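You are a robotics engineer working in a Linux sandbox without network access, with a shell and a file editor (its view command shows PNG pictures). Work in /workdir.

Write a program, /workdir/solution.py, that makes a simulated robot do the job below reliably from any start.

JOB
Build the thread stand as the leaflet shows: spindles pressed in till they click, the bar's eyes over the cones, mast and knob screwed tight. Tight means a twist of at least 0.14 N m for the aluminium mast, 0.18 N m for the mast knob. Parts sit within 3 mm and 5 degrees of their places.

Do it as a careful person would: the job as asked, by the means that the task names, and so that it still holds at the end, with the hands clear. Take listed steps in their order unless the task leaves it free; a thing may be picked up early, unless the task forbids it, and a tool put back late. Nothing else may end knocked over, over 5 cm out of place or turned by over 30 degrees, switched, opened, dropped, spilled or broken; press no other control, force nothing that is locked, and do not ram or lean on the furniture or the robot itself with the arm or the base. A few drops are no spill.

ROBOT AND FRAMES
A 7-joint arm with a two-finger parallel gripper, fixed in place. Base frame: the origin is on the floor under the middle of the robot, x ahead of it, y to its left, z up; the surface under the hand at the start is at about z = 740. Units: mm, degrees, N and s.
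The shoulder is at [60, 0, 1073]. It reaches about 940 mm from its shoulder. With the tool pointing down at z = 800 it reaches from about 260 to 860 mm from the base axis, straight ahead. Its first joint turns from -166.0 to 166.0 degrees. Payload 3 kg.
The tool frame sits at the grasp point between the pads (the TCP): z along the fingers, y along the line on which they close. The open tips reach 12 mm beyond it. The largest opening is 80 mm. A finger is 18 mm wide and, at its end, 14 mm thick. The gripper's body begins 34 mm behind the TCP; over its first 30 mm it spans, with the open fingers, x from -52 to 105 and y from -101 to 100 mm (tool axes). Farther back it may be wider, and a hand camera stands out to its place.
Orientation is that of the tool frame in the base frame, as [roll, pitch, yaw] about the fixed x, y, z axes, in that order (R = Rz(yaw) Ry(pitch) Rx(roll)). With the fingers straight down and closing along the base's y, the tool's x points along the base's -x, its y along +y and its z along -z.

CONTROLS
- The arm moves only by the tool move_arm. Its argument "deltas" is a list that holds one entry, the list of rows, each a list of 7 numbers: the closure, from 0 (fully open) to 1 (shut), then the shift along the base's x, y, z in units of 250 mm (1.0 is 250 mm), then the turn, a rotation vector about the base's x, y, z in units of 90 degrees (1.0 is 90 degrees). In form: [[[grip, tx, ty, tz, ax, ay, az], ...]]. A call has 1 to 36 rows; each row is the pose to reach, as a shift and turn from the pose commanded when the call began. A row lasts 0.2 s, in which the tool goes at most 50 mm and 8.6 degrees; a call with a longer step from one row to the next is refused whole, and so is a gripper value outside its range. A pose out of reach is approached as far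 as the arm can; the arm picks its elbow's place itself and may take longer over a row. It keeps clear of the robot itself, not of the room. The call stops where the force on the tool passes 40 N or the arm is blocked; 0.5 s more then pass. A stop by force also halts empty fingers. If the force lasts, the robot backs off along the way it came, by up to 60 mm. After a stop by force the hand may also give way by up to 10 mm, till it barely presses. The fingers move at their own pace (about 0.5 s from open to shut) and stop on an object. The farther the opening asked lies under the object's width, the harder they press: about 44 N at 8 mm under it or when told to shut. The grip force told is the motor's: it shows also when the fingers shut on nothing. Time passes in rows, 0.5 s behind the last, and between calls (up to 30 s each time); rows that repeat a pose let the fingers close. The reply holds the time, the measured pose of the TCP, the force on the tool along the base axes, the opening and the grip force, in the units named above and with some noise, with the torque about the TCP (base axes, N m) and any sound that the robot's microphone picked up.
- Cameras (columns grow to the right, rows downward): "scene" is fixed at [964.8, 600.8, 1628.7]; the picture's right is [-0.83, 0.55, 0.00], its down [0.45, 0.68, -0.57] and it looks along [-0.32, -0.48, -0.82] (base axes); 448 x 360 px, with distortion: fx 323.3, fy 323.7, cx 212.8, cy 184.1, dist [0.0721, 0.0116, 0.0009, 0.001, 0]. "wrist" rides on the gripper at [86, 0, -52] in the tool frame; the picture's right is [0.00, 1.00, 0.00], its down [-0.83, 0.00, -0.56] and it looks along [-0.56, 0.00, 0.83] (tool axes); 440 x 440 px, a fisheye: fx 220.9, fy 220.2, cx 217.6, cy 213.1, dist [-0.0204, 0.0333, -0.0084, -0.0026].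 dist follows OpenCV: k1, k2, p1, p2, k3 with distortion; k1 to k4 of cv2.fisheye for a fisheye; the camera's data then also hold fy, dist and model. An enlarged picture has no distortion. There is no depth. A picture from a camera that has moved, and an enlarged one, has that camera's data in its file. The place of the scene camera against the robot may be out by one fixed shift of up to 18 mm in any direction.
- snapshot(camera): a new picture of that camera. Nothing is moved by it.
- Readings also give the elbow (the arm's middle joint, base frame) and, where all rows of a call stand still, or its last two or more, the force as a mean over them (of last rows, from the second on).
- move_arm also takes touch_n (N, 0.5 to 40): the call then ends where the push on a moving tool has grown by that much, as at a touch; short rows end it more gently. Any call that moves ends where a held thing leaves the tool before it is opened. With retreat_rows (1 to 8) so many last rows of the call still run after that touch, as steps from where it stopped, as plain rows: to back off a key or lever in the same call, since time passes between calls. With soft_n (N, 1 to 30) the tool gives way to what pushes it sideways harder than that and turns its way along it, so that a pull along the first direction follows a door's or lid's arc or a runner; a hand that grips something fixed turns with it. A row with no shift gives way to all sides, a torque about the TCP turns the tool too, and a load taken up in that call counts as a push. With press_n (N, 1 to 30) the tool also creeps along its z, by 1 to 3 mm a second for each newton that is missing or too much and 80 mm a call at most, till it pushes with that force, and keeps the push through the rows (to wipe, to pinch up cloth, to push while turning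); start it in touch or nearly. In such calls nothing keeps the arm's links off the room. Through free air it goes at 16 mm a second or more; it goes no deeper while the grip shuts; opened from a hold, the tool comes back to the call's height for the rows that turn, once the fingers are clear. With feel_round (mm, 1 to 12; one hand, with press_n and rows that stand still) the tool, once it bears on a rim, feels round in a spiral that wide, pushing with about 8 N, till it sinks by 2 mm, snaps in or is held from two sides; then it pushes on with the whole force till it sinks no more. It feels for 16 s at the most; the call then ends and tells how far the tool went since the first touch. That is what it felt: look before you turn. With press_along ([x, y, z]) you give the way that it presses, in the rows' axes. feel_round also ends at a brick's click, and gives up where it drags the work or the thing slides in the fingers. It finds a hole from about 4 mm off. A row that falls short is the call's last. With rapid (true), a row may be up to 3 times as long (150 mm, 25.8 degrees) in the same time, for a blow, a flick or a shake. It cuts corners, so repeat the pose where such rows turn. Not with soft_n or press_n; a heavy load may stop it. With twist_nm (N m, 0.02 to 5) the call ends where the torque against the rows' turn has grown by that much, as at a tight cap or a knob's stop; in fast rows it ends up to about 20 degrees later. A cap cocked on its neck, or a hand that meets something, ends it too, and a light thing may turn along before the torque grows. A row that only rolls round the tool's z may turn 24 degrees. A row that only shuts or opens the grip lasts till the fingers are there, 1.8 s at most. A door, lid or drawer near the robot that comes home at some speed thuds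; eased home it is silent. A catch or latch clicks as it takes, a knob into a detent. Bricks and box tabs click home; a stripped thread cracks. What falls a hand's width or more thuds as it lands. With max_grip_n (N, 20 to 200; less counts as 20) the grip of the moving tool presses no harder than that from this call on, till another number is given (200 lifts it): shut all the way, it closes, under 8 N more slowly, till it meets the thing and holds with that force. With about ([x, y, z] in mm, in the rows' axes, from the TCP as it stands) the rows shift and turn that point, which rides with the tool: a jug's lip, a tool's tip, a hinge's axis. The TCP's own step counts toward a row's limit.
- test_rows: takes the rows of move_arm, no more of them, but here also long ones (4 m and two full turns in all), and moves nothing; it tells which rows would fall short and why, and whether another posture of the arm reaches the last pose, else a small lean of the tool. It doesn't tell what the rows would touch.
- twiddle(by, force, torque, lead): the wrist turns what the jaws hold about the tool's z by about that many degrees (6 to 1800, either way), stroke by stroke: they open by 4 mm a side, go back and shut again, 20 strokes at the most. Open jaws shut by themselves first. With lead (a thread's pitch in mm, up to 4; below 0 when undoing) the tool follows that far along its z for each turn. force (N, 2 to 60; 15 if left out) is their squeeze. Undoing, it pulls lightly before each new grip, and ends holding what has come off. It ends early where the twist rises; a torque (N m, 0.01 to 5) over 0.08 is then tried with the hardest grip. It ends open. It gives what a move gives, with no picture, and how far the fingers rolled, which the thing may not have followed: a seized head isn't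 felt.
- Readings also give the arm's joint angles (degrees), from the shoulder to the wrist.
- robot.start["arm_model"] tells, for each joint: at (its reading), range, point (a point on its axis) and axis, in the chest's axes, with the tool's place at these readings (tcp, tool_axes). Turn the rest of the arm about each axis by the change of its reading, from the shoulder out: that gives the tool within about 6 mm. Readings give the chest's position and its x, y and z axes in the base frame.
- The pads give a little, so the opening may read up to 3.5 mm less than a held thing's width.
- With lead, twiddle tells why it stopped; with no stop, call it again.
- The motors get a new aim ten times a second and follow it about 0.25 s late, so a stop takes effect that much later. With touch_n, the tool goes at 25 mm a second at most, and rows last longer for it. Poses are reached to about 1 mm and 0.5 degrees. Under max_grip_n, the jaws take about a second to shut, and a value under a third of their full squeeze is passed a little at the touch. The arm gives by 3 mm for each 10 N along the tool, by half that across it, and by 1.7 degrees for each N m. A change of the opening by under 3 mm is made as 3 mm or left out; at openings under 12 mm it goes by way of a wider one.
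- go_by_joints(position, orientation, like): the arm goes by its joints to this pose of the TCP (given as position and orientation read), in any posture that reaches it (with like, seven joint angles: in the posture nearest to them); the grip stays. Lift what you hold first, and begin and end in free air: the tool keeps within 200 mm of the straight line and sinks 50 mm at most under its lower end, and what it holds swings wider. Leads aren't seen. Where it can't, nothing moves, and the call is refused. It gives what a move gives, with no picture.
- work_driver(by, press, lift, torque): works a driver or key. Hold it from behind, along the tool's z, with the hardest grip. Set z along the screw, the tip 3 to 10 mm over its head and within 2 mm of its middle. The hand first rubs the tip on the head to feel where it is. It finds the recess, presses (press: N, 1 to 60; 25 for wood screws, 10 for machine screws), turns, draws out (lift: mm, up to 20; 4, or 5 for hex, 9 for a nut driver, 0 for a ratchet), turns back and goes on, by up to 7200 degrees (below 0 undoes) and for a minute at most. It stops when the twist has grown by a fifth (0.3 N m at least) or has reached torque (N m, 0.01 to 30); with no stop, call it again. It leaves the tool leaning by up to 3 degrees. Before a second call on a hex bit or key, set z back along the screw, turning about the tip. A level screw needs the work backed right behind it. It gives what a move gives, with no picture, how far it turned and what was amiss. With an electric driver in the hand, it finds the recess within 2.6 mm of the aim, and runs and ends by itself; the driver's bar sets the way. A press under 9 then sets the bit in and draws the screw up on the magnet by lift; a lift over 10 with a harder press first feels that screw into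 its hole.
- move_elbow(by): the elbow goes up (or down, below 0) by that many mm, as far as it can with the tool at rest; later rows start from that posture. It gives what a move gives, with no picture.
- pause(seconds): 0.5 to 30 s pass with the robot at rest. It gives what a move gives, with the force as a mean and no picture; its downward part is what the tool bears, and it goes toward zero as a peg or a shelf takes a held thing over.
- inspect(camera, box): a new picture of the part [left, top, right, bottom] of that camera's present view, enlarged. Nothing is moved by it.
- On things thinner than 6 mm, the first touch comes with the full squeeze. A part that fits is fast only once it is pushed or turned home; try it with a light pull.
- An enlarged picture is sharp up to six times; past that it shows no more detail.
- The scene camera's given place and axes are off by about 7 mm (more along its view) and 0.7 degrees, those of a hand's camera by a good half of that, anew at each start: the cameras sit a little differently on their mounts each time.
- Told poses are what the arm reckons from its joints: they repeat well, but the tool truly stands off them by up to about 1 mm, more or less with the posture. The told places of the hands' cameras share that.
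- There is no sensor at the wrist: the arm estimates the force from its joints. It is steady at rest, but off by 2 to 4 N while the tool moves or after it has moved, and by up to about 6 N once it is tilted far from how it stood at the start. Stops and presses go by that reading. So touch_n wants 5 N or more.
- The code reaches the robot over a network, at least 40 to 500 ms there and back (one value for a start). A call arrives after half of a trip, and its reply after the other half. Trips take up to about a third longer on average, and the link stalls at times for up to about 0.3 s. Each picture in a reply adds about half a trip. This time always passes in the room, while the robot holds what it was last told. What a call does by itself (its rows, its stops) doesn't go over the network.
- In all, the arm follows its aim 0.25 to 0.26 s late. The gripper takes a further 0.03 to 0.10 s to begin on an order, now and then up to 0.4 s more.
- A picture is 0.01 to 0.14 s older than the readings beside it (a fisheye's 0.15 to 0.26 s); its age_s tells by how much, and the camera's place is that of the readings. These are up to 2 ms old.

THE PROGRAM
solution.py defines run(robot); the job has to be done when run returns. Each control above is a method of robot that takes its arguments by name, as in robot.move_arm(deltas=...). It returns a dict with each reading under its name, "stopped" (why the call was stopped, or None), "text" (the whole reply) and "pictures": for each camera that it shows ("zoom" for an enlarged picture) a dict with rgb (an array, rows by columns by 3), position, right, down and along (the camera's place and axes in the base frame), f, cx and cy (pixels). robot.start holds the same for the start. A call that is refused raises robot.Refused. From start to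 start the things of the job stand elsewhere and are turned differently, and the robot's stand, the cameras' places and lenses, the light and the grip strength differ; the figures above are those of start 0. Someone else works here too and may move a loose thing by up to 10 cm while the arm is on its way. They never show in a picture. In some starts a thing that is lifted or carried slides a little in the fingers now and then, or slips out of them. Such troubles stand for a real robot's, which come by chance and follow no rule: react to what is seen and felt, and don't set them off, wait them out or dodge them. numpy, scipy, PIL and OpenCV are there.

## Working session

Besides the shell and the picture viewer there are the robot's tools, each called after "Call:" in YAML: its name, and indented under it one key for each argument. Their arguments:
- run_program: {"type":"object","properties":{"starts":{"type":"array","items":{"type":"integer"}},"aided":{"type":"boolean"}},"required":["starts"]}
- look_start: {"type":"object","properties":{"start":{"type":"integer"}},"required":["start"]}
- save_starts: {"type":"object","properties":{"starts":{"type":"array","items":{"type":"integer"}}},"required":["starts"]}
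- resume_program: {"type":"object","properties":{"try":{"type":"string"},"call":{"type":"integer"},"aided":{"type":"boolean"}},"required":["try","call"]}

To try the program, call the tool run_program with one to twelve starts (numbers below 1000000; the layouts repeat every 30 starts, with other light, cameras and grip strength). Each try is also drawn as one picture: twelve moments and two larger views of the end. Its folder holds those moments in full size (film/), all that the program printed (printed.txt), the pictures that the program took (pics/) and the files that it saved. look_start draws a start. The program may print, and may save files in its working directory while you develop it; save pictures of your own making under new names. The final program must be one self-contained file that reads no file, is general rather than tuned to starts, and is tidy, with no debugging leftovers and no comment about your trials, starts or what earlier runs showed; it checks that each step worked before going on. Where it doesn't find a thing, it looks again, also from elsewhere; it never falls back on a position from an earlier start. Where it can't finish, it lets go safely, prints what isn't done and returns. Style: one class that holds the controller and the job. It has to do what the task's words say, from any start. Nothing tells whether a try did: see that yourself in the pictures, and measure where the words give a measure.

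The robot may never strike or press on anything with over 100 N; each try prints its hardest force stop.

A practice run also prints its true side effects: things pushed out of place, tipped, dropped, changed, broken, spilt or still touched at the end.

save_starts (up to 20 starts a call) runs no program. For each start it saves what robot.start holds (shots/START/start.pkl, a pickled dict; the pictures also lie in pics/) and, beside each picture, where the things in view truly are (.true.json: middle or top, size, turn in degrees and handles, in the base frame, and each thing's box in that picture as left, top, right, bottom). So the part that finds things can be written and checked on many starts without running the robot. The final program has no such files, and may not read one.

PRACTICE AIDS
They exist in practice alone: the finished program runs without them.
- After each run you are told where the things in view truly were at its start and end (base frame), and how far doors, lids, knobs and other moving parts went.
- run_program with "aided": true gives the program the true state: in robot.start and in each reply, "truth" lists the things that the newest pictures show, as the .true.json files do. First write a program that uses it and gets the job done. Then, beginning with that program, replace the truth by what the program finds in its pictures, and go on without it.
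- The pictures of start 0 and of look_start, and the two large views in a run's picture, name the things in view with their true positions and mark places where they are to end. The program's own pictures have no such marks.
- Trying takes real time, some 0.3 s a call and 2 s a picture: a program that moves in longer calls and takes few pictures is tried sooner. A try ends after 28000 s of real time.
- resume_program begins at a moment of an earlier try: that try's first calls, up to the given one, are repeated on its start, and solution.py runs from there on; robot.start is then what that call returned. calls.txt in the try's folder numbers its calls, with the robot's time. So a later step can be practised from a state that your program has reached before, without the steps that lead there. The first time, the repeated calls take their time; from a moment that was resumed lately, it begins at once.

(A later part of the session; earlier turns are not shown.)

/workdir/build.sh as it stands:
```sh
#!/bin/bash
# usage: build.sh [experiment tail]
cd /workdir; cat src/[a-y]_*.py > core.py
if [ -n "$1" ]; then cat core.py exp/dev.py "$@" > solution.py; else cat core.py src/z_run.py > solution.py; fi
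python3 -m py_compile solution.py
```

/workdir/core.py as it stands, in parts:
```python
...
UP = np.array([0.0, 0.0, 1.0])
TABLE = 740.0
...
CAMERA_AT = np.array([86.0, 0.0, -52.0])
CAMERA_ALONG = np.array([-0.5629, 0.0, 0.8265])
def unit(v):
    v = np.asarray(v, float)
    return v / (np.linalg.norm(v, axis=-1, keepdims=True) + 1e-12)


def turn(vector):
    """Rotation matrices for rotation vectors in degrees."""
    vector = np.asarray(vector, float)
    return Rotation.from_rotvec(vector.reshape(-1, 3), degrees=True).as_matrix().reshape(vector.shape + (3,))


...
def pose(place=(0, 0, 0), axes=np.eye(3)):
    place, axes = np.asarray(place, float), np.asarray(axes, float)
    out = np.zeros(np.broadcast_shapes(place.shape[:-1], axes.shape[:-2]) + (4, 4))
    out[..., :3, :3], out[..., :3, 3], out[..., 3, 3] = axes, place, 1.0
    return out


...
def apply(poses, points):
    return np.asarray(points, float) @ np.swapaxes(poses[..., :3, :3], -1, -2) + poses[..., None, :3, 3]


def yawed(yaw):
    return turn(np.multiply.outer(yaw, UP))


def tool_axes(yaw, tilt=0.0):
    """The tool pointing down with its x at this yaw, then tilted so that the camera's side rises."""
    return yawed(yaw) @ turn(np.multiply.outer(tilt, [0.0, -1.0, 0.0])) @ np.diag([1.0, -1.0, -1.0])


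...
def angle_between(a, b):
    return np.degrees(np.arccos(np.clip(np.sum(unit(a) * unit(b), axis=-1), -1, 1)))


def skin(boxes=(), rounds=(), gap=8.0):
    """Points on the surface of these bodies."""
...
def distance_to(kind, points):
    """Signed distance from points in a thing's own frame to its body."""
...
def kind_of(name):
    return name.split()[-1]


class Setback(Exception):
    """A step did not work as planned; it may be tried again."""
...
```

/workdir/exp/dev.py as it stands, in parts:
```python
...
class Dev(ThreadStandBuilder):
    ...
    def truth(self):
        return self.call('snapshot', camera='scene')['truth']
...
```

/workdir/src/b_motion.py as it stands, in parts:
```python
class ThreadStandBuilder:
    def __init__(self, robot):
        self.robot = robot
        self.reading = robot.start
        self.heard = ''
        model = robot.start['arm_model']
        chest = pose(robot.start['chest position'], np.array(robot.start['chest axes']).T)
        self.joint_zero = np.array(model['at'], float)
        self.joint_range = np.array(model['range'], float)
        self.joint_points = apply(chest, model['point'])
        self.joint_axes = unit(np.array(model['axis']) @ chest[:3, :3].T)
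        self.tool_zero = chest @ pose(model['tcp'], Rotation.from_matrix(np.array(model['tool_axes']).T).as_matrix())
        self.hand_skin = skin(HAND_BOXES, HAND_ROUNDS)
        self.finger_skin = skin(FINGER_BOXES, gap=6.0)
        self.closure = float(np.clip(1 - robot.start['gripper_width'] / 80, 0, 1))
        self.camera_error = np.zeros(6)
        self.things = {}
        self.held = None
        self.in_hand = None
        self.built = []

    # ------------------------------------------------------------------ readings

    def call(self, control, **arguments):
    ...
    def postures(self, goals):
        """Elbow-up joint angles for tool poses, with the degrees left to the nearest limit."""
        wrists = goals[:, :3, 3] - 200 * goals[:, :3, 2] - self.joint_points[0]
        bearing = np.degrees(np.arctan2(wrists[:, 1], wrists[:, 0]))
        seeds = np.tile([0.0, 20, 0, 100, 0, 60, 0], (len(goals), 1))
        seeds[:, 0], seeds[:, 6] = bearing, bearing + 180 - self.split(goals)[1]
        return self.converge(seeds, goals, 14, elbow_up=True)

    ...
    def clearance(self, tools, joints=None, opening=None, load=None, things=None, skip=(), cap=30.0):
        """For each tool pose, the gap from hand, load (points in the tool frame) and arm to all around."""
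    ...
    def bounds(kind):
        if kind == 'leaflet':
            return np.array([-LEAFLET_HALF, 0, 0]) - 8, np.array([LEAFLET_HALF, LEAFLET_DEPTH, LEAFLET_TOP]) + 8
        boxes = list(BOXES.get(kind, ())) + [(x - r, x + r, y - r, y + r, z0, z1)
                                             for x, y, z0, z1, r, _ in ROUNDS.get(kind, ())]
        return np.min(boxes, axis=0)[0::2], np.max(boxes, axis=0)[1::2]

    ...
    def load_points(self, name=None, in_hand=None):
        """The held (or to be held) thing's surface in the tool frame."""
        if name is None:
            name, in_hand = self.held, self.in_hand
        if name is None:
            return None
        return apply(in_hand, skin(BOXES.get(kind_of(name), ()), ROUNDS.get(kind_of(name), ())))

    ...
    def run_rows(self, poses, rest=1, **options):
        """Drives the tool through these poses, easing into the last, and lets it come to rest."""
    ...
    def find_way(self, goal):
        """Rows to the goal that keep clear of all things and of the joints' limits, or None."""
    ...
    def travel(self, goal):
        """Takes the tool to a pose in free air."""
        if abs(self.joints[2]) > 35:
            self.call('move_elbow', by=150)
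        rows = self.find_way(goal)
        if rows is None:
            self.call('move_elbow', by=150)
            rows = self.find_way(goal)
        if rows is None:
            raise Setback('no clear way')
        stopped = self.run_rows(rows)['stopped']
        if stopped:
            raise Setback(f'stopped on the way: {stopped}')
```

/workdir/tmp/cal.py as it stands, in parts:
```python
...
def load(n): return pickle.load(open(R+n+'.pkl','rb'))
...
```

View /workdir/tmp/a.png

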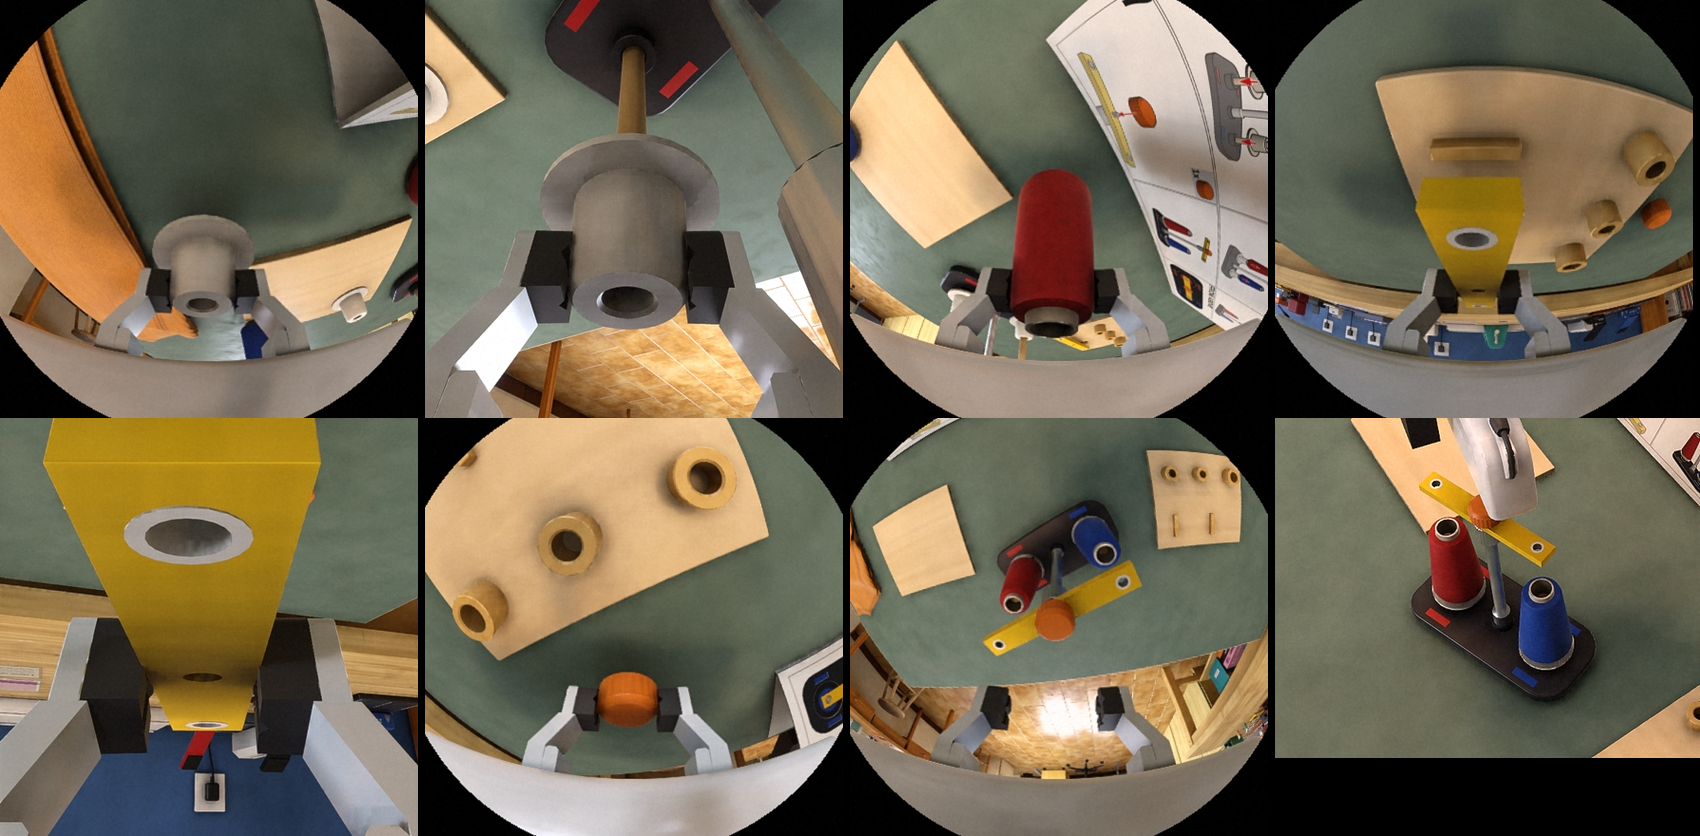

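```bash
cd /workdir; cat > src/c_camera.py <<'EOF'

    # ------------------------------------------------------------------ pictures

    def view_of(self, picture, wrist):
        view = {key: picture[key] for key in ('f', 'cx', 'cy')}
        view.update(rgb=np.asarray(picture['rgb']), eye=np.array(picture['position'], float),
                    axes=unit([picture[key] for key in ('right', 'down', 'along')]),
                    fy=picture.get('fy', picture['f']), model=picture.get('model'), dist=picture.get('dist'),
                    tool=self.tool if wrist else None, opening=self.opening, maps={})
        return view

    def snapshot(self, camera='wrist'):
        return self.view_of(self.call('snapshot', camera=camera)['pictures'][camera], camera == 'wrist')

    def close_up(self, place, size, camera='wrist'):
        """An enlarged picture that shows about `size` mm around a place."""
        lens = self.lenses[camera]
        if camera == 'wrist':
            moved = self.tool @ np.linalg.inv(lens['tool'])
            lens = dict(lens, eye=apply(moved, [lens['eye']])[0], axes=lens['axes'] @ moved[:3, :3].T, tool=self.tool)
        middle, distance = self.project(lens, np.asarray(place, float))
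        height, width = lens['rgb'].shape[:2]
        half = np.clip(np.arctan(size / 2 / distance) * lens['f'], 36, 140)
        middle = np.clip(middle, half, np.array([width, height]) - half)
        box = [int(round(v)) for v in (*(middle - half), *(middle + half))]
        return self.view_of(self.call('inspect', camera=camera, box=box)['pictures']['zoom'], camera == 'wrist')

    def true_camera(self, view, error=None):
        """A view's eye and axes, with the hand camera's mounting error taken out."""
        if view['tool'] is None:
            return view['eye'], view['axes']
        error, tool = self.camera_error if error is None else error, view['tool'][:3, :3]
        return view['eye'] + tool @ error[:3], view['axes'] @ turn(tool @ error[3:]).T

    def project(self, view, points, error=None):
        """Pixels of points, and their distances from the camera."""
        eye, axes = self.true_camera(view, error)
        x, y, z = np.moveaxis((points - eye) @ axes.T, -1, 0)
        off_axis, k = np.hypot(x, y) + 1e-9, view['dist']
        if view['model'] == 'fisheye':
            angle = np.minimum(np.arctan2(off_axis, z), 1.5)
            scale = angle * np.polyval([*k[::-1], 1], angle ** 2) / off_axis
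        else:
            scale = 1 / np.maximum(z, 0.2 * off_axis)
            if view['model']:
                scale = scale * np.polyval([k[4], k[1], k[0], 1], np.minimum((off_axis * scale) ** 2, 1.5))
        pixels = np.stack([view['f'] * x * scale + view['cx'], view['fy'] * y * scale + view['cy']], axis=-1)
        return pixels, np.hypot(off_axis, z)

    def hidden(self, points, eye, bodies, depth=1.0):
        """Which points lie behind one of these (kind, pose) bodies, seen from the eye(s)."""
        reach = np.linalg.norm(eye - points, axis=-1, keepdims=True)
        steps = np.minimum(np.r_[2:20:2, 20:100:4, 100:340:8], reach - 25)
        rays = points[..., None, :] + steps[..., None] * ((eye - points) / reach)[..., None, :]
        covered = np.zeros(rays.shape[:-1], bool)
        for kind, where in bodies:
            local = (rays - where[:3, 3]) @ where[:3, :3]
            low, high = self.bounds(kind)
            near = ((local > low) & (local < high)).all(axis=-1)
            if near.any():
                covered[near] |= distance_to(kind, local[near]) < -depth
        return covered.any(axis=-1)

    def bodies(self, *but):
        return [(kind_of(name), where) for name, where in self.things.items() if name not in but + (self.held,)]

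    def go_to_view(self, place, name=None, others=(), distance=230.0, tilts=(0, 17, 34), yaw_apart=0):
        """Aims the hand camera at a place, from a side that adds to the other views."""
        grid = np.array(list(itertools.product(np.arange(0, 360, 15.0), tilts, (1.0, 1.25, 1.6))))
        axes = tool_axes(grid[:, 0], grid[:, 1])
        eyes = place - (distance * grid[:, 2:]) * (axes @ CAMERA_ALONG)
        goals = pose(eyes - axes @ CAMERA_AT, axes)
        joints, room = self.postures(goals)
        merit = -np.abs(joints - self.joints).sum(axis=1) / 100 - 4 * grid[:, 2]
        for view in others:
            merit += np.minimum(angle_between(view['eye'] - place, eyes - place), 42) / 6
            merit += np.minimum(angle_between(view['tool'][:3, 0] * (1, 1, 0), axes[..., 0] * (1, 1, 0)), yaw_apart) / 10
        around = place + skin(rounds=[(0, 0, 0, 8, 14, 14)], gap=12.0)
        good = np.flatnonzero(room > 8)
        good = good[self.clearance(goals[good], joints[good], load=self.load_points()) > 22]
        merit[good] -= 12 * self.hidden(around[None], eyes[good, None], self.bodies(name)).mean(axis=1)
        for best in good[np.argsort(-merit[good])][:12]:
            rows = self.find_way(goals[best])
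            if rows is not None:
                return self.follow(rows)
        raise Setback('no place to look from')
EOF
python3 - <<'EOF'
s=open('src/b_motion.py').read()
s=s.replace("""        stopped = self.run_rows(rows)['stopped']
        if stopped:
            raise Setback(f'stopped on the way: {stopped}')
""","""        self.follow(rows)

    def follow(self, rows):
        stopped = self.run_rows(rows)['stopped']
        if stopped:
            raise Setback(f'stopped on the way: {stopped}')
""")
s=s.replace("""        self.built = []
""","""        self.built = []
        self.lenses = {camera: self.view_of(picture, camera == 'wrist')
                       for camera, picture in robot.start['pictures'].items()}
""")
open('src/b_motion.py','w').write(s)
EOF
cat >> exp/dev.py <<'EOF'
NAMES={'oblong iron foot':'foot','red thread cone':'red cone','blue thread cone':'blue cone','thread guide bar':'bar','aluminium mast':'mast','mast knob':'knob','thread stand leaflet':'leaflet','mast board':'rack','cone board':'tray','wooden spindle':'spindle','cone holder':'holder'}
def truth_poses(tr):
    out={}
    for t in tr:
        n=NAMES.get(t['name'])
        if not n: continue
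        R=yawed(float(t['yaw'])); c=np.array(t['centre']); h=t['size'][2]
        if n in('spindle','holder'):
            if any(k.endswith(n) and np.linalg.norm(apply(v,[[0,0,h/2]])[0]-c)<8 for k,v in out.items()): continue
            n=('second ' if 'first '+n in out else 'first ')+n
        out[n]=pose(c-R@[0,96.5 if n=='leaflet' else 0,h/2],R)
    return out
EOF
cat > exp/e4.py <<'EOF'
def run(robot):
    b=Dev(robot); b.verbose=False; D={'truth':list(robot.start['truth']),'lenses':b.lenses,'start':{k:v for k,v in robot.start.items() if k!='pictures'}}
    b.things=truth_poses(D['truth'])
    sc=b.lenses['scene']; aim=sc['eye']+sc['axes'][2]*(TABLE-sc['eye'][2])/sc['axes'][2,2]
    def station(az,r=640):
        R=tool_axes(az,34.); eye=yawed(az)@[r,0,1190]
        b.travel(pose(eye-R@CAMERA_AT,R)); v=b.snapshot(); D['truth']+=b.call('pause',seconds=0.5).get('truth',[])
        return [v,b.close_up(eye*(1,1,0)+UP*TABLE+yawed(az)@[60,0,0],640)]
    D['first']=station(np.degrees(np.arctan2(aim[1],aim[0])))
    b.things=truth_poses(D['truth'])
    F=b.things['foot'][:3,3]; az=np.degrees(np.arctan2(F[1],F[0]))
    D['survey']=station(az-23)+station(az)+station(az+23)
    b.things=truth_poses(D['truth'])
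    D['close']={}; D['t']={}
    for n,h,size in (('bar',4,190),('mast',150,150),('second spindle',60,150),('knob',8,80),('foot',16,190),('first holder',16,100),('second holder',16,100),('red cone',52,170),('blue cone',52,170)):
        P=apply(b.things[n],[[0,0,h]])[0]; V=[]
        for k in range(5 if n=='foot' else 2):
            try: b.go_to_view(P,n,V,**({'tilts':(-15,0,34),'yaw_apart':80} if n=='foot' else {}))
            except Setback as e: print(n,e); continue
            V.append(b.close_up(P,size))
        D['close'][n]=V; D['t'][n]=b.truth()
    pickle.dump(D,open('data.pkl','wb')); print('done',b.n)
EOF
./build.sh exp/e4.py
```

```text
(no output)
```

Call:
run_program:
  starts: [1,4,7]
  aided: true

```text
start 1: the program ran to its end; ended at 137 s after 73 calls; force stops 0; side effects: none; picture: runs/010_start1/film.png
truly, at the start (base frame, mm): oblong iron foot middle [600.0, 522.0, 757.0], turned -22.0 degrees; cone holder middle [784.0, 178.0, 762.0], turned -57.0 degrees; red thread cone middle [631.0, 105.0, 762.0], turned 110.0 degrees; cone holder middle [702.0, 312.0, 764.0], turned 166.0 degrees; blue thread cone middle [584.0, 241.0, 792.0], turned -93.0 degrees; thread guide bar middle [429.0, 646.0, 760.0], turned 130.0 degrees; wooden spindle middle [388.0, 554.0, 800.0], turned 130.0 degrees; wooden spindle middle [350.0, 600.0, 800.0], turned 130.0 degrees; aluminium mast middle [304.0, 656.0, 844.0], turned 130.0 degrees; mast knob middle [285.0, 528.0, 748.0], turned -150.0 degrees; thread stand leaflet middle [310.0, 283.0, 873.0], turned 137.0 degrees; mast board middle [378.0, 637.0, 754.0], turned 130.0 degrees
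truly, at the end (base frame, mm): oblong iron foot middle [600.0, 522.0, 757.0], turned -22.0 degrees; cone holder middle [784.0, 178.0, 762.0], turned -57.0 degrees; red thread cone middle [631.0, 105.0, 762.0], turned 110.0 degrees; cone holder middle [702.0, 312.0, 764.0], turned 166.0 degrees; blue thread cone middle [584.0, 241.0, 792.0], turned -93.0 degrees; thread guide bar middle [429.0, 646.0, 760.0], turned 130.0 degrees; wooden spindle middle [388.0, 554.0, 800.0], turned 130.0 degrees; wooden spindle middle [350.0, 600.0, 800.0], turned 130.0 degrees; aluminium mast middle [304.0, 656.0, 844.0], turned 130.0 degrees; mast knob middle [285.0, 528.0, 748.0], turned -150.0 degrees; cone board middle [732.0, 275.0, 744.0], turned 121.0 degrees; thread stand leaflet middle [310.0, 283.0, 873.0], turned 137.0 degrees; orange t-shirt middle [813.0, 44.0, 746.0], its own corners (two of the hem, then the upper outer ends) [[596.0, -63.0, 742.0], [601.0, -64.0, 756.0], [887.0, 112.0, 749.0], [907.0, 107.0, 748.0]], the middle of its top edge [1016.0, 128.0, 749.0], 47% lying open
done 73

start 4: the program ran to its end; ended at 121 s after 71 calls; force stops 0; side effects: none; picture: runs/010_start4/film.png
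truly, at the start (base frame, mm): oblong iron foot middle [638.0, 537.0, 757.0], turned 146.0 degrees; cone holder middle [817.0, 248.0, 764.0], turned 58.0 degrees; red thread cone middle [728.0, 167.0, 792.0], turned -158.0 degrees; cone holder middle [758.0, 388.0, 764.0], turned 135.0 degrees; blue thread cone middle [567.0, 370.0, 763.0], turned 26.0 degrees; thread guide bar middle [434.0, 641.0, 760.0], turned 118.0 degrees; wooden spindle middle [376.0, 559.0, 800.0], turned 118.0 degrees; wooden spindle middle [347.0, 612.0, 800.0], turned 118.0 degrees; aluminium mast middle [313.0, 675.0, 844.0], turned 118.0 degrees; mast knob middle [384.0, 622.0, 756.0], turned 28.0 degrees; thread stand leaflet middle [377.0, 296.0, 873.0], turned 134.0 degrees; orange t-shirt middle [848.0, 79.0, 746.0], its own corners (two of the hem, then the upper outer ends) [[631.0, -28.0, 742.0], [636.0, -29.0, 756.0], [922.0, 148.0, 749.0], [942.0, 142.0, 748.0]], the middle of its top edge [1051.0, 164.0, 749.0], 47% lying open
truly, at the end (base frame, mm): oblong iron foot middle [638.0, 537.0, 757.0], turned 146.0 degrees; cone holder middle [817.0, 248.0, 764.0], turned 58.0 degrees; red thread cone middle [728.0, 167.0, 792.0], turned -158.0 degrees; cone holder middle [758.0, 388.0, 764.0], turned 135.0 degrees; blue thread cone middle [567.0, 370.0, 763.0], turned 26.0 degrees; thread guide bar middle [434.0, 641.0, 760.0], turned 118.0 degrees; wooden spindle middle [376.0, 559.0, 800.0], turned 118.0 degrees; wooden spindle middle [347.0, 612.0, 800.0], turned 118.0 degrees; aluminium mast middle [313.0, 675.0, 844.0], turned 118.0 degrees; mast knob middle [384.0, 622.0, 756.0], turned 28.0 degrees; thread stand leaflet middle [377.0, 296.0, 873.0], turned 134.0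 degrees; cone board middle [760.0, 322.0, 744.0], turned 135.0 degrees; orange t-shirt middle [848.0, 79.0, 746.0], its own corners (two of the hem, then the upper outer ends) [[631.0, -28.0, 742.0], [636.0, -29.0, 756.0], [922.0, 148.0, 749.0], [942.0, 142.0, 748.0]], the middle of its top edge [1051.0, 164.0, 749.0], 47% lying open; mast board middle [382.0, 642.0, 754.0], turned 118.0 degrees
done 71

start 7: the program ran to its end; ended at 146 s after 72 calls; force stops 0; side effects: none; picture: runs/010_start7/film.png
truly, at the start (base frame, mm): oblong iron foot middle [542.0, 426.0, 757.0], turned -125.0 degrees; cone holder middle [803.0, 159.0, 764.0], turned -143.0 degrees; red thread cone middle [602.0, 243.0, 792.0], turned -42.0 degrees; cone holder middle [719.0, 90.0, 756.0], turned -18.0 degrees; blue thread cone middle [694.0, 206.0, 800.0], turned 1.0 degrees; thread guide bar middle [435.0, 640.0, 760.0], turned 157.0 degrees; wooden spindle middle [441.0, 540.0, 800.0], turned 157.0 degrees; wooden spindle middle [386.0, 564.0, 800.0], turned 157.0 degrees; aluminium mast middle [320.0, 592.0, 844.0], turned 157.0 degrees; mast knob middle [266.0, 587.0, 753.0], turned 89.0 degrees; thread stand leaflet middle [334.0, 278.0, 873.0], turned 130.0 degrees; cone board middle [760.0, 251.0, 744.0], turned 135.0 degrees
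truly, at the end (base frame, mm): oblong iron foot middle [542.0, 426.0, 757.0], turned -125.0 degrees; cone holder middle [803.0, 159.0, 764.0], turned -143.0 degrees; red thread cone middle [592.0, 178.0, 792.0], turned -41.0 degrees; cone holder middle [719.0, 90.0, 756.0], turned -18.0 degrees; blue thread cone middle [694.0, 206.0, 800.0], turned 1.0 degrees; thread guide bar middle [435.0, 640.0, 760.0], turned 157.0 degrees; wooden spindle middle [441.0, 540.0, 800.0], turned 157.0 degrees; wooden spindle middle [386.0, 564.0, 800.0], turned 157.0 degrees; aluminium mast middle [320.0, 592.0, 844.0], turned 157.0 degrees; mast knob middle [266.0, 587.0, 753.0], turned 89.0 degrees; cone board middle [760.0, 251.0, 744.0], turned 135.0 degrees; orange t-shirt middle [848.0, 8.0, 746.0], its own corners (two of the hem, then the upper outer ends) [[631.0, -99.0, 742.0], [636.0, -100.0, 756.0], [922.0, 77.0, 749.0], [942.0, 72.0, 748.0]], the middle of its top edge [1051.0, 93.0, 749.0], 47% lying open; thread stand leaflet middle [334.0, 278.0, 873.0], turned 130.0 degrees
done 72
```

```bash
cd /workdir; cat > tmp/show.py <<'EOF'
import sys,pickle,numpy as np,cv2
from PIL import Image
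def tile(ims,cols,s=440):
    ims=[cv2.resize(i,(s,s),interpolation=cv2.INTER_AREA) for i in ims]
    while len(ims)%cols: ims.append(np.zeros_like(ims[0]))
    return np.vstack([np.hstack(ims[i:i+cols]) for i in range(0,len(ims),cols)])
if __name__=='__main__':
    ims=[]
    for r in sys.argv[1:]:
        D=pickle.load(open(f'runs/{r}/data.pkl','rb'))
        ims+=[D['first'][0]['rgb']]+[v['rgb'] for v in D['survey'][1::2]]
    Image.fromarray(tile(ims,4)).save('tmp/a.png')
EOF
python3 tmp/show.py 010_start1 010_start4 010_start7
```

```text
(no output)
```

View /workdir/tmp/a.png

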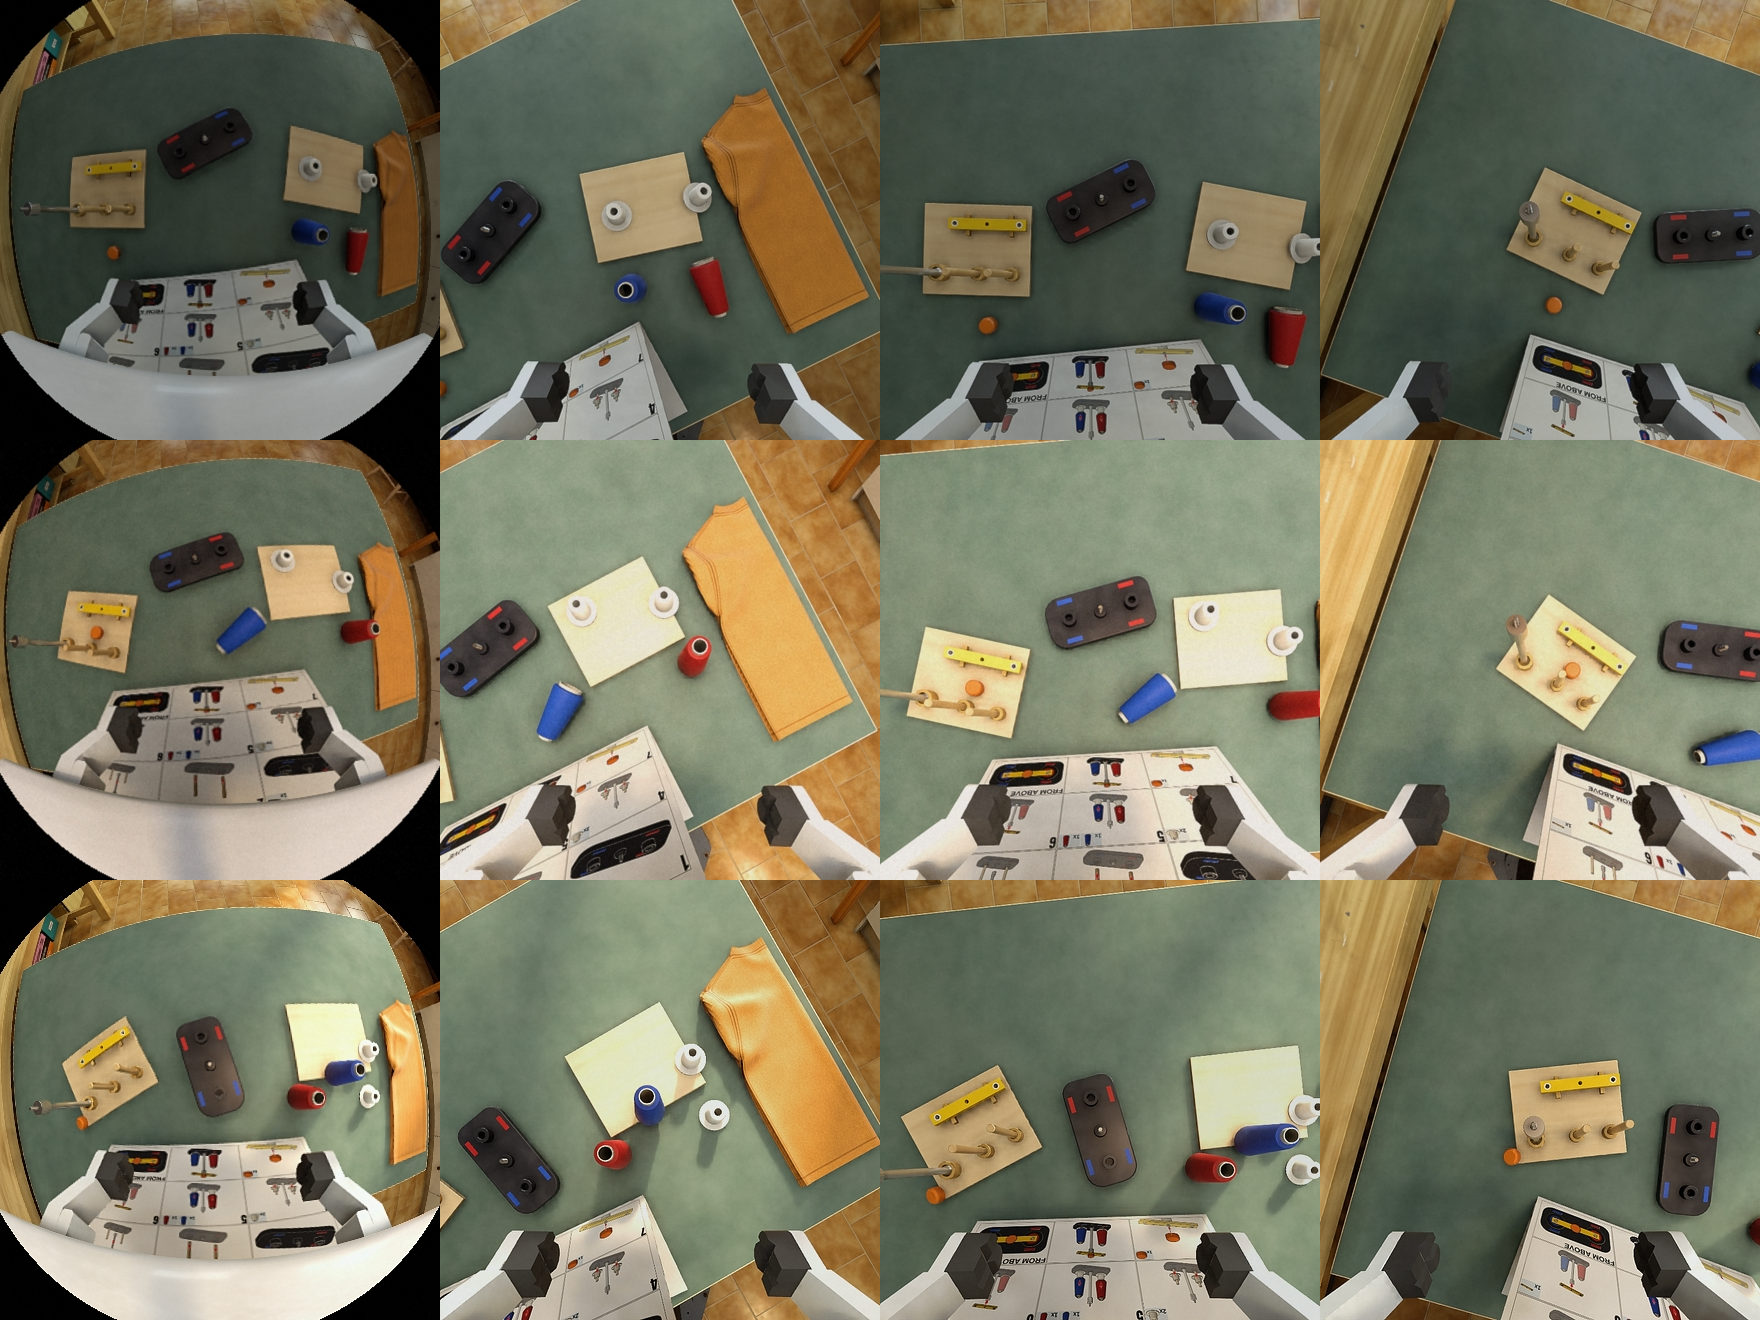

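Call:
run_program:
  starts: [3,6,8,9,10,12,15,18,19]
  aided: true

```text
start 3: the program ran to its end; ended at 129 s after 73 calls; force stops 0; side effects: none; picture: runs/011_start3/film.png
truly, at the start (base frame, mm): oblong iron foot middle [579.0, 517.0, 757.0], turned 28.0 degrees; cone holder middle [702.0, 254.0, 756.0], turned -29.0 degrees; red thread cone middle [790.0, 190.0, 792.0], turned -86.0 degrees; cone holder middle [653.0, 378.0, 762.0], turned 16.0 degrees; blue thread cone middle [840.0, 305.0, 800.0], turned -49.0 degrees; thread guide bar middle [460.0, 693.0, 760.0], turned 141.0 degrees; wooden spindle middle [439.0, 595.0, 800.0], turned 141.0 degrees; wooden spindle middle [392.0, 632.0, 800.0], turned 141.0 degrees; aluminium mast middle [336.0, 677.0, 844.0], turned 141.0 degrees; mast knob middle [275.0, 726.0, 748.0], turned 109.0 degrees; thread stand leaflet middle [415.0, 339.0, 873.0], turned 137.0 degrees
truly, at the end (base frame, mm): oblong iron foot middle [579.0, 517.0, 757.0], turned 28.0 degrees; cone holder middle [702.0, 254.0, 756.0], turned -29.0 degrees; red thread cone middle [790.0, 190.0, 792.0], turned -86.0 degrees; cone holder middle [653.0, 378.0, 762.0], turned 16.0 degrees; blue thread cone middle [840.0, 305.0, 800.0], turned -49.0 degrees; thread guide bar middle [460.0, 693.0, 760.0], turned 141.0 degrees; wooden spindle middle [439.0, 595.0, 800.0], turned 141.0 degrees; wooden spindle middle [392.0, 632.0, 800.0], turned 141.0 degrees; aluminium mast middle [336.0, 677.0, 844.0], turned 141.0 degrees; mast knob middle [275.0, 726.0, 748.0], turned 109.0 degrees; cone board middle [789.0, 369.0, 744.0], turned 134.0 degrees; orange t-shirt middle [883.0, 114.0, 746.0], its own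 corners (two of the hem, then the upper outer ends) [[667.0, 8.0, 742.0], [671.0, 6.0, 756.0], [958.0, 183.0, 749.0], [977.0, 178.0, 748.0]], the middle of its top edge [1086.0, 199.0, 749.0], 47% lying open; thread stand leaflet middle [415.0, 339.0, 873.0], turned 137.0 degrees
done 73

start 6: the program ran to its end; ended at 109 s after 71 calls; force stops 0; side effects: none; picture: runs/011_start6/film.png
truly, at the start (base frame, mm): oblong iron foot middle [509.0, 565.0, 757.0], turned 57.0 degrees; cone holder middle [699.0, 266.0, 762.0], turned 168.0 degrees; red thread cone middle [600.0, 307.0, 792.0], turned -40.0 degrees; cone holder middle [672.0, 370.0, 764.0], turned -27.0 degrees; blue thread cone middle [507.0, 409.0, 762.0], turned -94.0 degrees; thread guide bar middle [363.0, 790.0, 760.0], turned 135.0 degrees; wooden spindle middle [332.0, 694.0, 800.0], turned 135.0 degrees; wooden spindle middle [289.0, 736.0, 800.0], turned 135.0 degrees; aluminium mast middle [238.0, 787.0, 844.0], turned 135.0 degrees; mast knob middle [283.0, 642.0, 748.0], turned 67.0 degrees; thread stand leaflet middle [292.0, 428.0, 873.0], turned 139.0 degrees
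truly, at the end (base frame, mm): oblong iron foot middle [509.0, 565.0, 757.0], turned 57.0 degrees; cone holder middle [699.0, 266.0, 762.0], turned 168.0 degrees; red thread cone middle [515.0, 279.0, 792.0], turned -39.0 degrees; cone holder middle [672.0, 370.0, 764.0], turned -27.0 degrees; blue thread cone middle [507.0, 409.0, 762.0], turned -94.0 degrees; thread guide bar middle [363.0, 790.0, 760.0], turned 135.0 degrees; wooden spindle middle [332.0, 694.0, 800.0], turned 135.0 degrees; wooden spindle middle [289.0, 736.0, 800.0], turned 135.0 degrees; aluminium mast middle [238.0, 787.0, 844.0], turned 135.0 degrees; mast knob middle [283.0, 642.0, 748.0], turned 67.0 degrees; cone board middle [685.0, 401.0, 744.0], turned 135.0 degrees; thread stand leaflet middle [292.0, 428.0, 873.0], turned 139.0 degrees; orange t-shirt middle [777.0, 150.0, 746.0], its own corners (two of the hem, then the upper outer ends) [[561.0, 43.0, 742.0], [565.0, 42.0, 756.0], [851.0, 218.0, 749.0], [871.0, 213.0, 748.0]], the middle of its top edge [980.0, 234.0, 749.0], 47% lying open
done 71

start 8: the program ran to its end; ended at 130 s after 70 calls; force stops 0; side effects: none; picture: runs/011_start8/film.png
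truly, at the start (base frame, mm): oblong iron foot middle [696.0, -60.0, 757.0], turned -1.0 degrees; cone holder middle [684.0, -365.0, 761.0], turned -114.0 degrees; red thread cone middle [598.0, -327.0, 800.0], turned -146.0 degrees; cone holder middle [703.0, -167.0, 764.0], turned 62.0 degrees; blue thread cone middle [674.0, -250.0, 800.0], turned -100.0 degrees; thread guide bar middle [637.0, 257.0, 760.0], turned 89.0 degrees; wooden spindle middle [547.0, 213.0, 800.0], turned 89.0 degrees; wooden spindle middle [548.0, 273.0, 800.0], turned 89.0 degrees; aluminium mast middle [549.0, 345.0, 844.0], turned 89.0 degrees; mast knob middle [639.0, 359.0, 756.0], turned 89.0 degrees; thread stand leaflet middle [405.0, -80.0, 873.0], turned 100.0 degrees; cone board middle [664.0, -248.0, 744.0], turned 85.0 degrees
truly, at the end (base frame, mm): oblong iron foot middle [696.0, -60.0, 757.0], turned -1.0 degrees; cone holder middle [684.0, -365.0, 761.0], turned -114.0 degrees; red thread cone middle [598.0, -327.0, 800.0], turned -146.0 degrees; cone holder middle [703.0, -167.0, 764.0], turned 62.0 degrees; blue thread cone middle [674.0, -250.0, 800.0], turned -100.0 degrees; thread guide bar middle [637.0, 257.0, 760.0], turned 89.0 degrees; wooden spindle middle [547.0, 213.0, 800.0], turned 89.0 degrees; wooden spindle middle [548.0, 273.0, 800.0], turned 89.0 degrees; aluminium mast middle [549.0, 345.0, 844.0], turned 89.0 degrees; mast knob middle [639.0, 359.0, 756.0], turned 89.0 degrees; cone board middle [664.0, -248.0, 744.0], turned 85.0 degrees; orange t-shirt middle [555.0, -494.0, 746.0], its own corners (two of the hem, then the upper outer ends) [[327.0, -416.0, 742.0], [329.0, -421.0, 756.0], [656.0, -498.0, 749.0], [667.0, -516.0, 748.0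]], the middle of its top edge [759.0, -578.0, 749.0], 47% lying open; thread stand leaflet middle [405.0, -80.0, 873.0], turned 100.0 degrees
done 70

start 9: the program ran to its end; ended at 108 s after 69 calls; force stops 0; side effects: none; picture: runs/011_start9/film.png
truly, at the start (base frame, mm): oblong iron foot middle [645.0, 47.0, 757.0], turned -57.0 degrees; cone holder middle [688.0, -284.0, 764.0], turned 89.0 degrees; red thread cone middle [495.0, -244.0, 762.0], turned -83.0 degrees; cone holder middle [721.0, -188.0, 764.0], turned -71.0 degrees; blue thread cone middle [596.0, -130.0, 800.0], turned 126.0 degrees; thread guide bar middle [721.0, 300.0, 760.0], turned 90.0 degrees; wooden spindle middle [631.0, 255.0, 800.0], turned 90.0 degrees; wooden spindle middle [631.0, 315.0, 800.0], turned 90.0 degrees; aluminium mast middle [631.0, 387.0, 844.0], turned 90.0 degrees; mast knob middle [541.0, 268.0, 748.0], turned 176.0 degrees; thread stand leaflet middle [407.0, 26.0, 873.0], turned 88.0 degrees; orange t-shirt middle [555.0, -444.0, 746.0], its own corners (two of the hem, then the upper outer ends) [[327.0, -366.0, 742.0], [329.0, -371.0, 756.0], [656.0, -448.0, 749.0], [667.0, -466.0, 748.0]], the middle of its top edge [759.0, -528.0, 749.0], 47% lying open
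truly, at the end (base frame, mm): oblong iron foot middle [645.0, 47.0, 757.0], turned -57.0 degrees; cone holder middle [688.0, -284.0, 764.0], turned 89.0 degrees; red thread cone middle [495.0, -244.0, 762.0], turned -83.0 degrees; cone holder middle [721.0, -188.0, 764.0], turned -71.0 degrees; blue thread cone middle [596.0, -130.0, 800.0], turned 126.0 degrees; thread guide bar middle [721.0, 300.0, 760.0], turned 90.0 degrees; wooden spindle middle [631.0, 255.0, 800.0], turned 90.0 degrees; wooden spindle middle [631.0, 315.0, 800.0], turned 90.0 degrees; aluminium mast middle [631.0, 387.0, 844.0], turned 90.0 degrees; mast knob middle [541.0, 268.0, 748.0], turned 176.0 degrees; cone board middle [666.0, -216.0, 744.0], turned 89.0 degrees; thread stand leaflet middle [407.0, 26.0, 873.0], turned 88.0 degrees; orange t-shirt middle [555.0, -444.0, 746.0], its own corners (two of the hem, then the upper outer ends) [[327.0, -366.0, 742.0], [329.0, -371.0, 756.0], [656.0, -448.0, 749.0], [667.0, -466.0, 748.0]], the middle of its top edge [759.0, -528.0, 749.0], 47% lying open
done 69

start 10: the program ran to its end; ended at 117 s after 73 calls; force stops 0; side effects: none; picture: runs/011_start10/film.png
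truly, at the start (base frame, mm): oblong iron foot middle [709.0, -14.0, 757.0], turned 15.0 degrees; cone holder middle [523.0, -316.0, 756.0], turned -146.0 degrees; red thread cone middle [688.0, -351.0, 800.0], turned 39.0 degrees; cone holder middle [736.0, -188.0, 760.0], turned 108.0 degrees; blue thread cone middle [520.0, -141.0, 762.0], turned -123.0 degrees; thread guide bar middle [723.0, 199.0, 760.0], turned 96.0 degrees; wooden spindle middle [639.0, 145.0, 800.0], turned 96.0 degrees; wooden spindle middle [632.0, 205.0, 800.0], turned 96.0 degrees; aluminium mast middle [625.0, 276.0, 844.0], turned 96.0 degrees; mast knob middle [528.0, 219.0, 748.0], turned -145.0 degrees; thread stand leaflet middle [367.0, -95.0, 873.0], turned 91.0 degrees
truly, at the end (base frame, mm): oblong iron foot middle [709.0, -14.0, 757.0], turned 15.0 degrees; cone holder middle [523.0, -316.0, 756.0], turned -146.0 degrees; red thread cone middle [688.0, -351.0, 800.0], turned 39.0 degrees; cone holder middle [736.0, -188.0, 760.0], turned 108.0 degrees; blue thread cone middle [520.0, -141.0, 762.0], turned -123.0 degrees; thread guide bar middle [723.0, 199.0, 760.0], turned 96.0 degrees; wooden spindle middle [639.0, 145.0, 800.0], turned 96.0 degrees; wooden spindle middle [632.0, 205.0, 800.0], turned 96.0 degrees; aluminium mast middle [625.0, 276.0, 844.0], turned 96.0 degrees; mast knob middle [528.0, 219.0, 748.0], turned -145.0 degrees; thread stand leaflet middle [367.0, -95.0, 873.0], turned 91.0 degrees; cone board middle [665.0, -310.0, 744.0], turned 90.0 degrees; mast board middle [676.0, 219.0, 754.0], turned 96.0 degrees
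done 73

start 12: the program ran to its end; ended at 122 s after 75 calls; force stops 0; side effects: none; picture: runs/011_start12/film.png
truly, at the start (base frame, mm): oblong iron foot middle [447.0, 493.0, 757.0], turned 93.0 degrees; cone holder middle [566.0, 329.0, 764.0], turned -145.0 degrees; red thread cone middle [735.0, 337.0, 800.0], turned 88.0 degrees; cone holder middle [683.0, 413.0, 764.0], turned -150.0 degrees; blue thread cone middle [625.0, 201.0, 792.0], turned 38.0 degrees; thread guide bar middle [314.0, 704.0, 760.0], turned 126.0 degrees; wooden spindle middle [267.0, 615.0, 800.0], turned 126.0 degrees; wooden spindle middle [232.0, 664.0, 800.0], turned 126.0 degrees; aluminium mast middle [190.0, 722.0, 844.0], turned 126.0 degrees; mast knob middle [204.0, 625.0, 754.0], turned 23.0 degrees; thread stand leaflet middle [201.0, 415.0, 873.0], turned 135.0 degrees; mast board middle [262.0, 698.0, 754.0], turned 126.0 degrees
truly, at the end (base frame, mm): oblong iron foot middle [447.0, 493.0, 757.0], turned 93.0 degrees; cone holder middle [566.0, 329.0, 764.0], turned -145.0 degrees; red thread cone middle [735.0, 337.0, 800.0], turned 88.0 degrees; cone holder middle [683.0, 413.0, 764.0], turned -150.0 degrees; blue thread cone middle [625.0, 201.0, 792.0], turned 38.0 degrees; thread guide bar middle [314.0, 704.0, 760.0], turned 126.0 degrees; wooden spindle middle [267.0, 615.0, 800.0], turned 126.0 degrees; wooden spindle middle [232.0, 664.0, 800.0], turned 126.0 degrees; aluminium mast middle [190.0, 722.0, 844.0], turned 126.0 degrees; mast knob middle [204.0, 625.0, 754.0], turned 23.0 degrees; orange t-shirt middle [742.0, 114.0, 746.0], its own corners (two of the hem, then the upper outer ends) [[525.0, 7.0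, 742.0], [530.0, 6.0, 756.0], [816.0, 183.0, 749.0], [836.0, 177.0, 748.0]], the middle of its top edge [945.0, 199.0, 749.0], 47% lying open; cone board middle [654.0, 357.0, 744.0], turned 135.0 degrees
done 75

start 15: the program ran to its end; ended at 128 s after 73 calls; force stops 0; side effects: none; picture: runs/011_start15/film.png
truly, at the start (base frame, mm): oblong iron foot middle [491.0, 533.0, 757.0], turned 134.0 degrees; cone holder middle [605.0, 393.0, 764.0], turned 45.0 degrees; red thread cone middle [750.0, 187.0, 773.0], turned 49.0 degrees; cone holder middle [510.0, 299.0, 756.0], turned 133.0 degrees; blue thread cone middle [592.0, 230.0, 792.0], turned -141.0 degrees; thread guide bar middle [373.0, 715.0, 760.0], turned 118.0 degrees; wooden spindle middle [314.0, 633.0, 800.0], turned 118.0 degrees; wooden spindle middle [287.0, 687.0, 800.0], turned 118.0 degrees; aluminium mast middle [253.0, 750.0, 844.0], turned 118.0 degrees; mast knob middle [136.0, 683.0, 748.0], turned -173.0 degrees; thread stand leaflet middle [282.0, 312.0, 873.0], turned 134.0 degrees; mast board middle [322.0, 716.0, 754.0], turned 118.0 degrees; cone board middle [649.0, 369.0, 744.0], turned 137.0 degrees
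truly, at the end (base frame, mm): oblong iron foot middle [491.0, 533.0, 757.0], turned 134.0 degrees; cone holder middle [605.0, 393.0, 764.0], turned 45.0 degrees; red thread cone middle [750.0, 187.0, 773.0], turned 49.0 degrees; cone holder middle [510.0, 299.0, 756.0], turned 133.0 degrees; blue thread cone middle [592.0, 230.0, 792.0], turned -141.0 degrees; thread guide bar middle [373.0, 715.0, 760.0], turned 118.0 degrees; wooden spindle middle [314.0, 633.0, 800.0], turned 118.0 degrees; wooden spindle middle [287.0, 687.0, 800.0], turned 118.0 degrees; aluminium mast middle [253.0, 750.0, 844.0], turned 118.0 degrees; mast knob middle [136.0, 683.0, 748.0], turned -173.0 degrees; orange t-shirt middle [742.0, 114.0, 746.0], its own corners (two of the hem, then the upper outer ends) [[525.0, 7.0, 742.0], [530.0, 6.0, 756.0], [817.0, 182.0, 749.0], [837.0, 177.0, 747.0]], the middle of its top edge [945.0, 199.0, 749.0], 47% lying open; cone board middle [649.0, 369.0, 744.0], turned 137.0 degrees; thread stand leaflet middle [282.0, 312.0, 873.0], turned 134.0 degrees
done 73

start 18: the program ran to its end; ended at 142 s after 73 calls; force stops 0; side effects: none; picture: runs/011_start18/film.png
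truly, at the start (base frame, mm): oblong iron foot middle [544.0, 396.0, 757.0], turned -12.0 degrees; cone holder middle [597.0, 210.0, 756.0], turned 44.0 degrees; red thread cone middle [692.0, 127.0, 792.0], turned 19.0 degrees; cone holder middle [668.0, 286.0, 764.0], turned -51.0 degrees; blue thread cone middle [764.0, 184.0, 800.0], turned -21.0 degrees; thread guide bar middle [449.0, 602.0, 760.0], turned 129.0 degrees; wooden spindle middle [407.0, 510.0, 800.0], turned 129.0 degrees; wooden spindle middle [370.0, 557.0, 800.0], turned 129.0 degrees; aluminium mast middle [325.0, 613.0, 844.0], turned 129.0 degrees; mast knob middle [349.0, 495.0, 752.0], turned -38.0 degrees; thread stand leaflet middle [316.0, 307.0, 873.0], turned 135.0 degrees
truly, at the end (base frame, mm): oblong iron foot middle [544.0, 396.0, 757.0], turned -12.0 degrees; cone holder middle [597.0, 210.0, 756.0], turned 44.0 degrees; red thread cone middle [692.0, 127.0, 792.0], turned 19.0 degrees; cone holder middle [668.0, 286.0, 764.0], turned -51.0 degrees; blue thread cone middle [764.0, 184.0, 800.0], turned -21.0 degrees; thread guide bar middle [449.0, 602.0, 760.0], turned 129.0 degrees; wooden spindle middle [407.0, 510.0, 800.0], turned 129.0 degrees; wooden spindle middle [370.0, 557.0, 800.0], turned 129.0 degrees; aluminium mast middle [325.0, 613.0, 844.0], turned 129.0 degrees; mast knob middle [349.0, 495.0, 752.0], turned -38.0 degrees; cone board middle [760.0, 251.0, 744.0], turned 135.0 degrees; orange t-shirt middle [848.0, 8.0, 746.0], its own corners (two of the hem, then the upper outer ends) [[631.0, -99.0, 742.0], [636.0, -100.0, 756.0], [922.0, 77.0, 749.0], [942.0, 71.0, 748.0]], the middle of its top edge [1051.0, 93.0, 749.0], 47% lying open; thread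 stand leaflet middle [316.0, 307.0, 873.0], turned 135.0 degrees
done 73

start 19: the program ran to its end; ended at 118 s after 70 calls; force stops 0; side effects: none; picture: runs/011_start19/film.png
truly, at the start (base frame, mm): oblong iron foot middle [520.0, 453.0, 757.0], turned 177.0 degrees; cone holder middle [810.0, 221.0, 764.0], turned -78.0 degrees; red thread cone middle [637.0, 106.0, 762.0], turned -35.0 degrees; cone holder middle [675.0, 359.0, 763.0], turned 157.0 degrees; blue thread cone middle [519.0, 370.0, 763.0], turned 105.0 degrees; thread guide bar middle [370.0, 646.0, 760.0], turned 129.0 degrees; wooden spindle middle [328.0, 555.0, 800.0], turned 129.0 degrees; wooden spindle middle [290.0, 601.0, 800.0], turned 129.0 degrees; aluminium mast middle [245.0, 657.0, 844.0], turned 129.0 degrees; mast knob middle [346.0, 602.0, 756.0], turned -89.0 degrees; thread stand leaflet middle [348.0, 253.0, 873.0], turned 134.0 degrees
truly, at the end (base frame, mm): oblong iron foot middle [520.0, 453.0, 757.0], turned 177.0 degrees; cone holder middle [810.0, 221.0, 764.0], turned -78.0 degrees; red thread cone middle [637.0, 106.0, 762.0], turned -35.0 degrees; cone holder middle [675.0, 359.0, 763.0], turned 157.0 degrees; blue thread cone middle [519.0, 370.0, 763.0], turned 105.0 degrees; thread guide bar middle [370.0, 646.0, 760.0], turned 129.0 degrees; wooden spindle middle [328.0, 555.0, 800.0], turned 129.0 degrees; wooden spindle middle [290.0, 601.0, 800.0], turned 129.0 degrees; aluminium mast middle [245.0, 657.0, 844.0], turned 129.0 degrees; mast knob middle [346.0, 602.0, 756.0], turned -89.0 degrees; thread stand leaflet middle [348.0, 253.0, 873.0], turned 134.0 degrees; cone board middle [722.0, 248.0, 744.0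], turned 141.0 degrees; mast board middle [319.0, 637.0, 754.0], turned 129.0 degrees
done 70
```

```bash
cd /workdir
python3 - <<'EOF'
import sys; sys.path.insert(0,'tmp')
from show import *
ims=[]
for r in ('010_start1','010_start4','010_start7'):
    D=pickle.load(open(f'runs/{r}/data.pkl','rb'))
    for n,V in D['close'].items(): ims+=[v['rgb'] for v in V[:2]]
Image.fromarray(tile(ims,9,200)).save('tmp/a.png')
EOF
```

```text
(no output)
```

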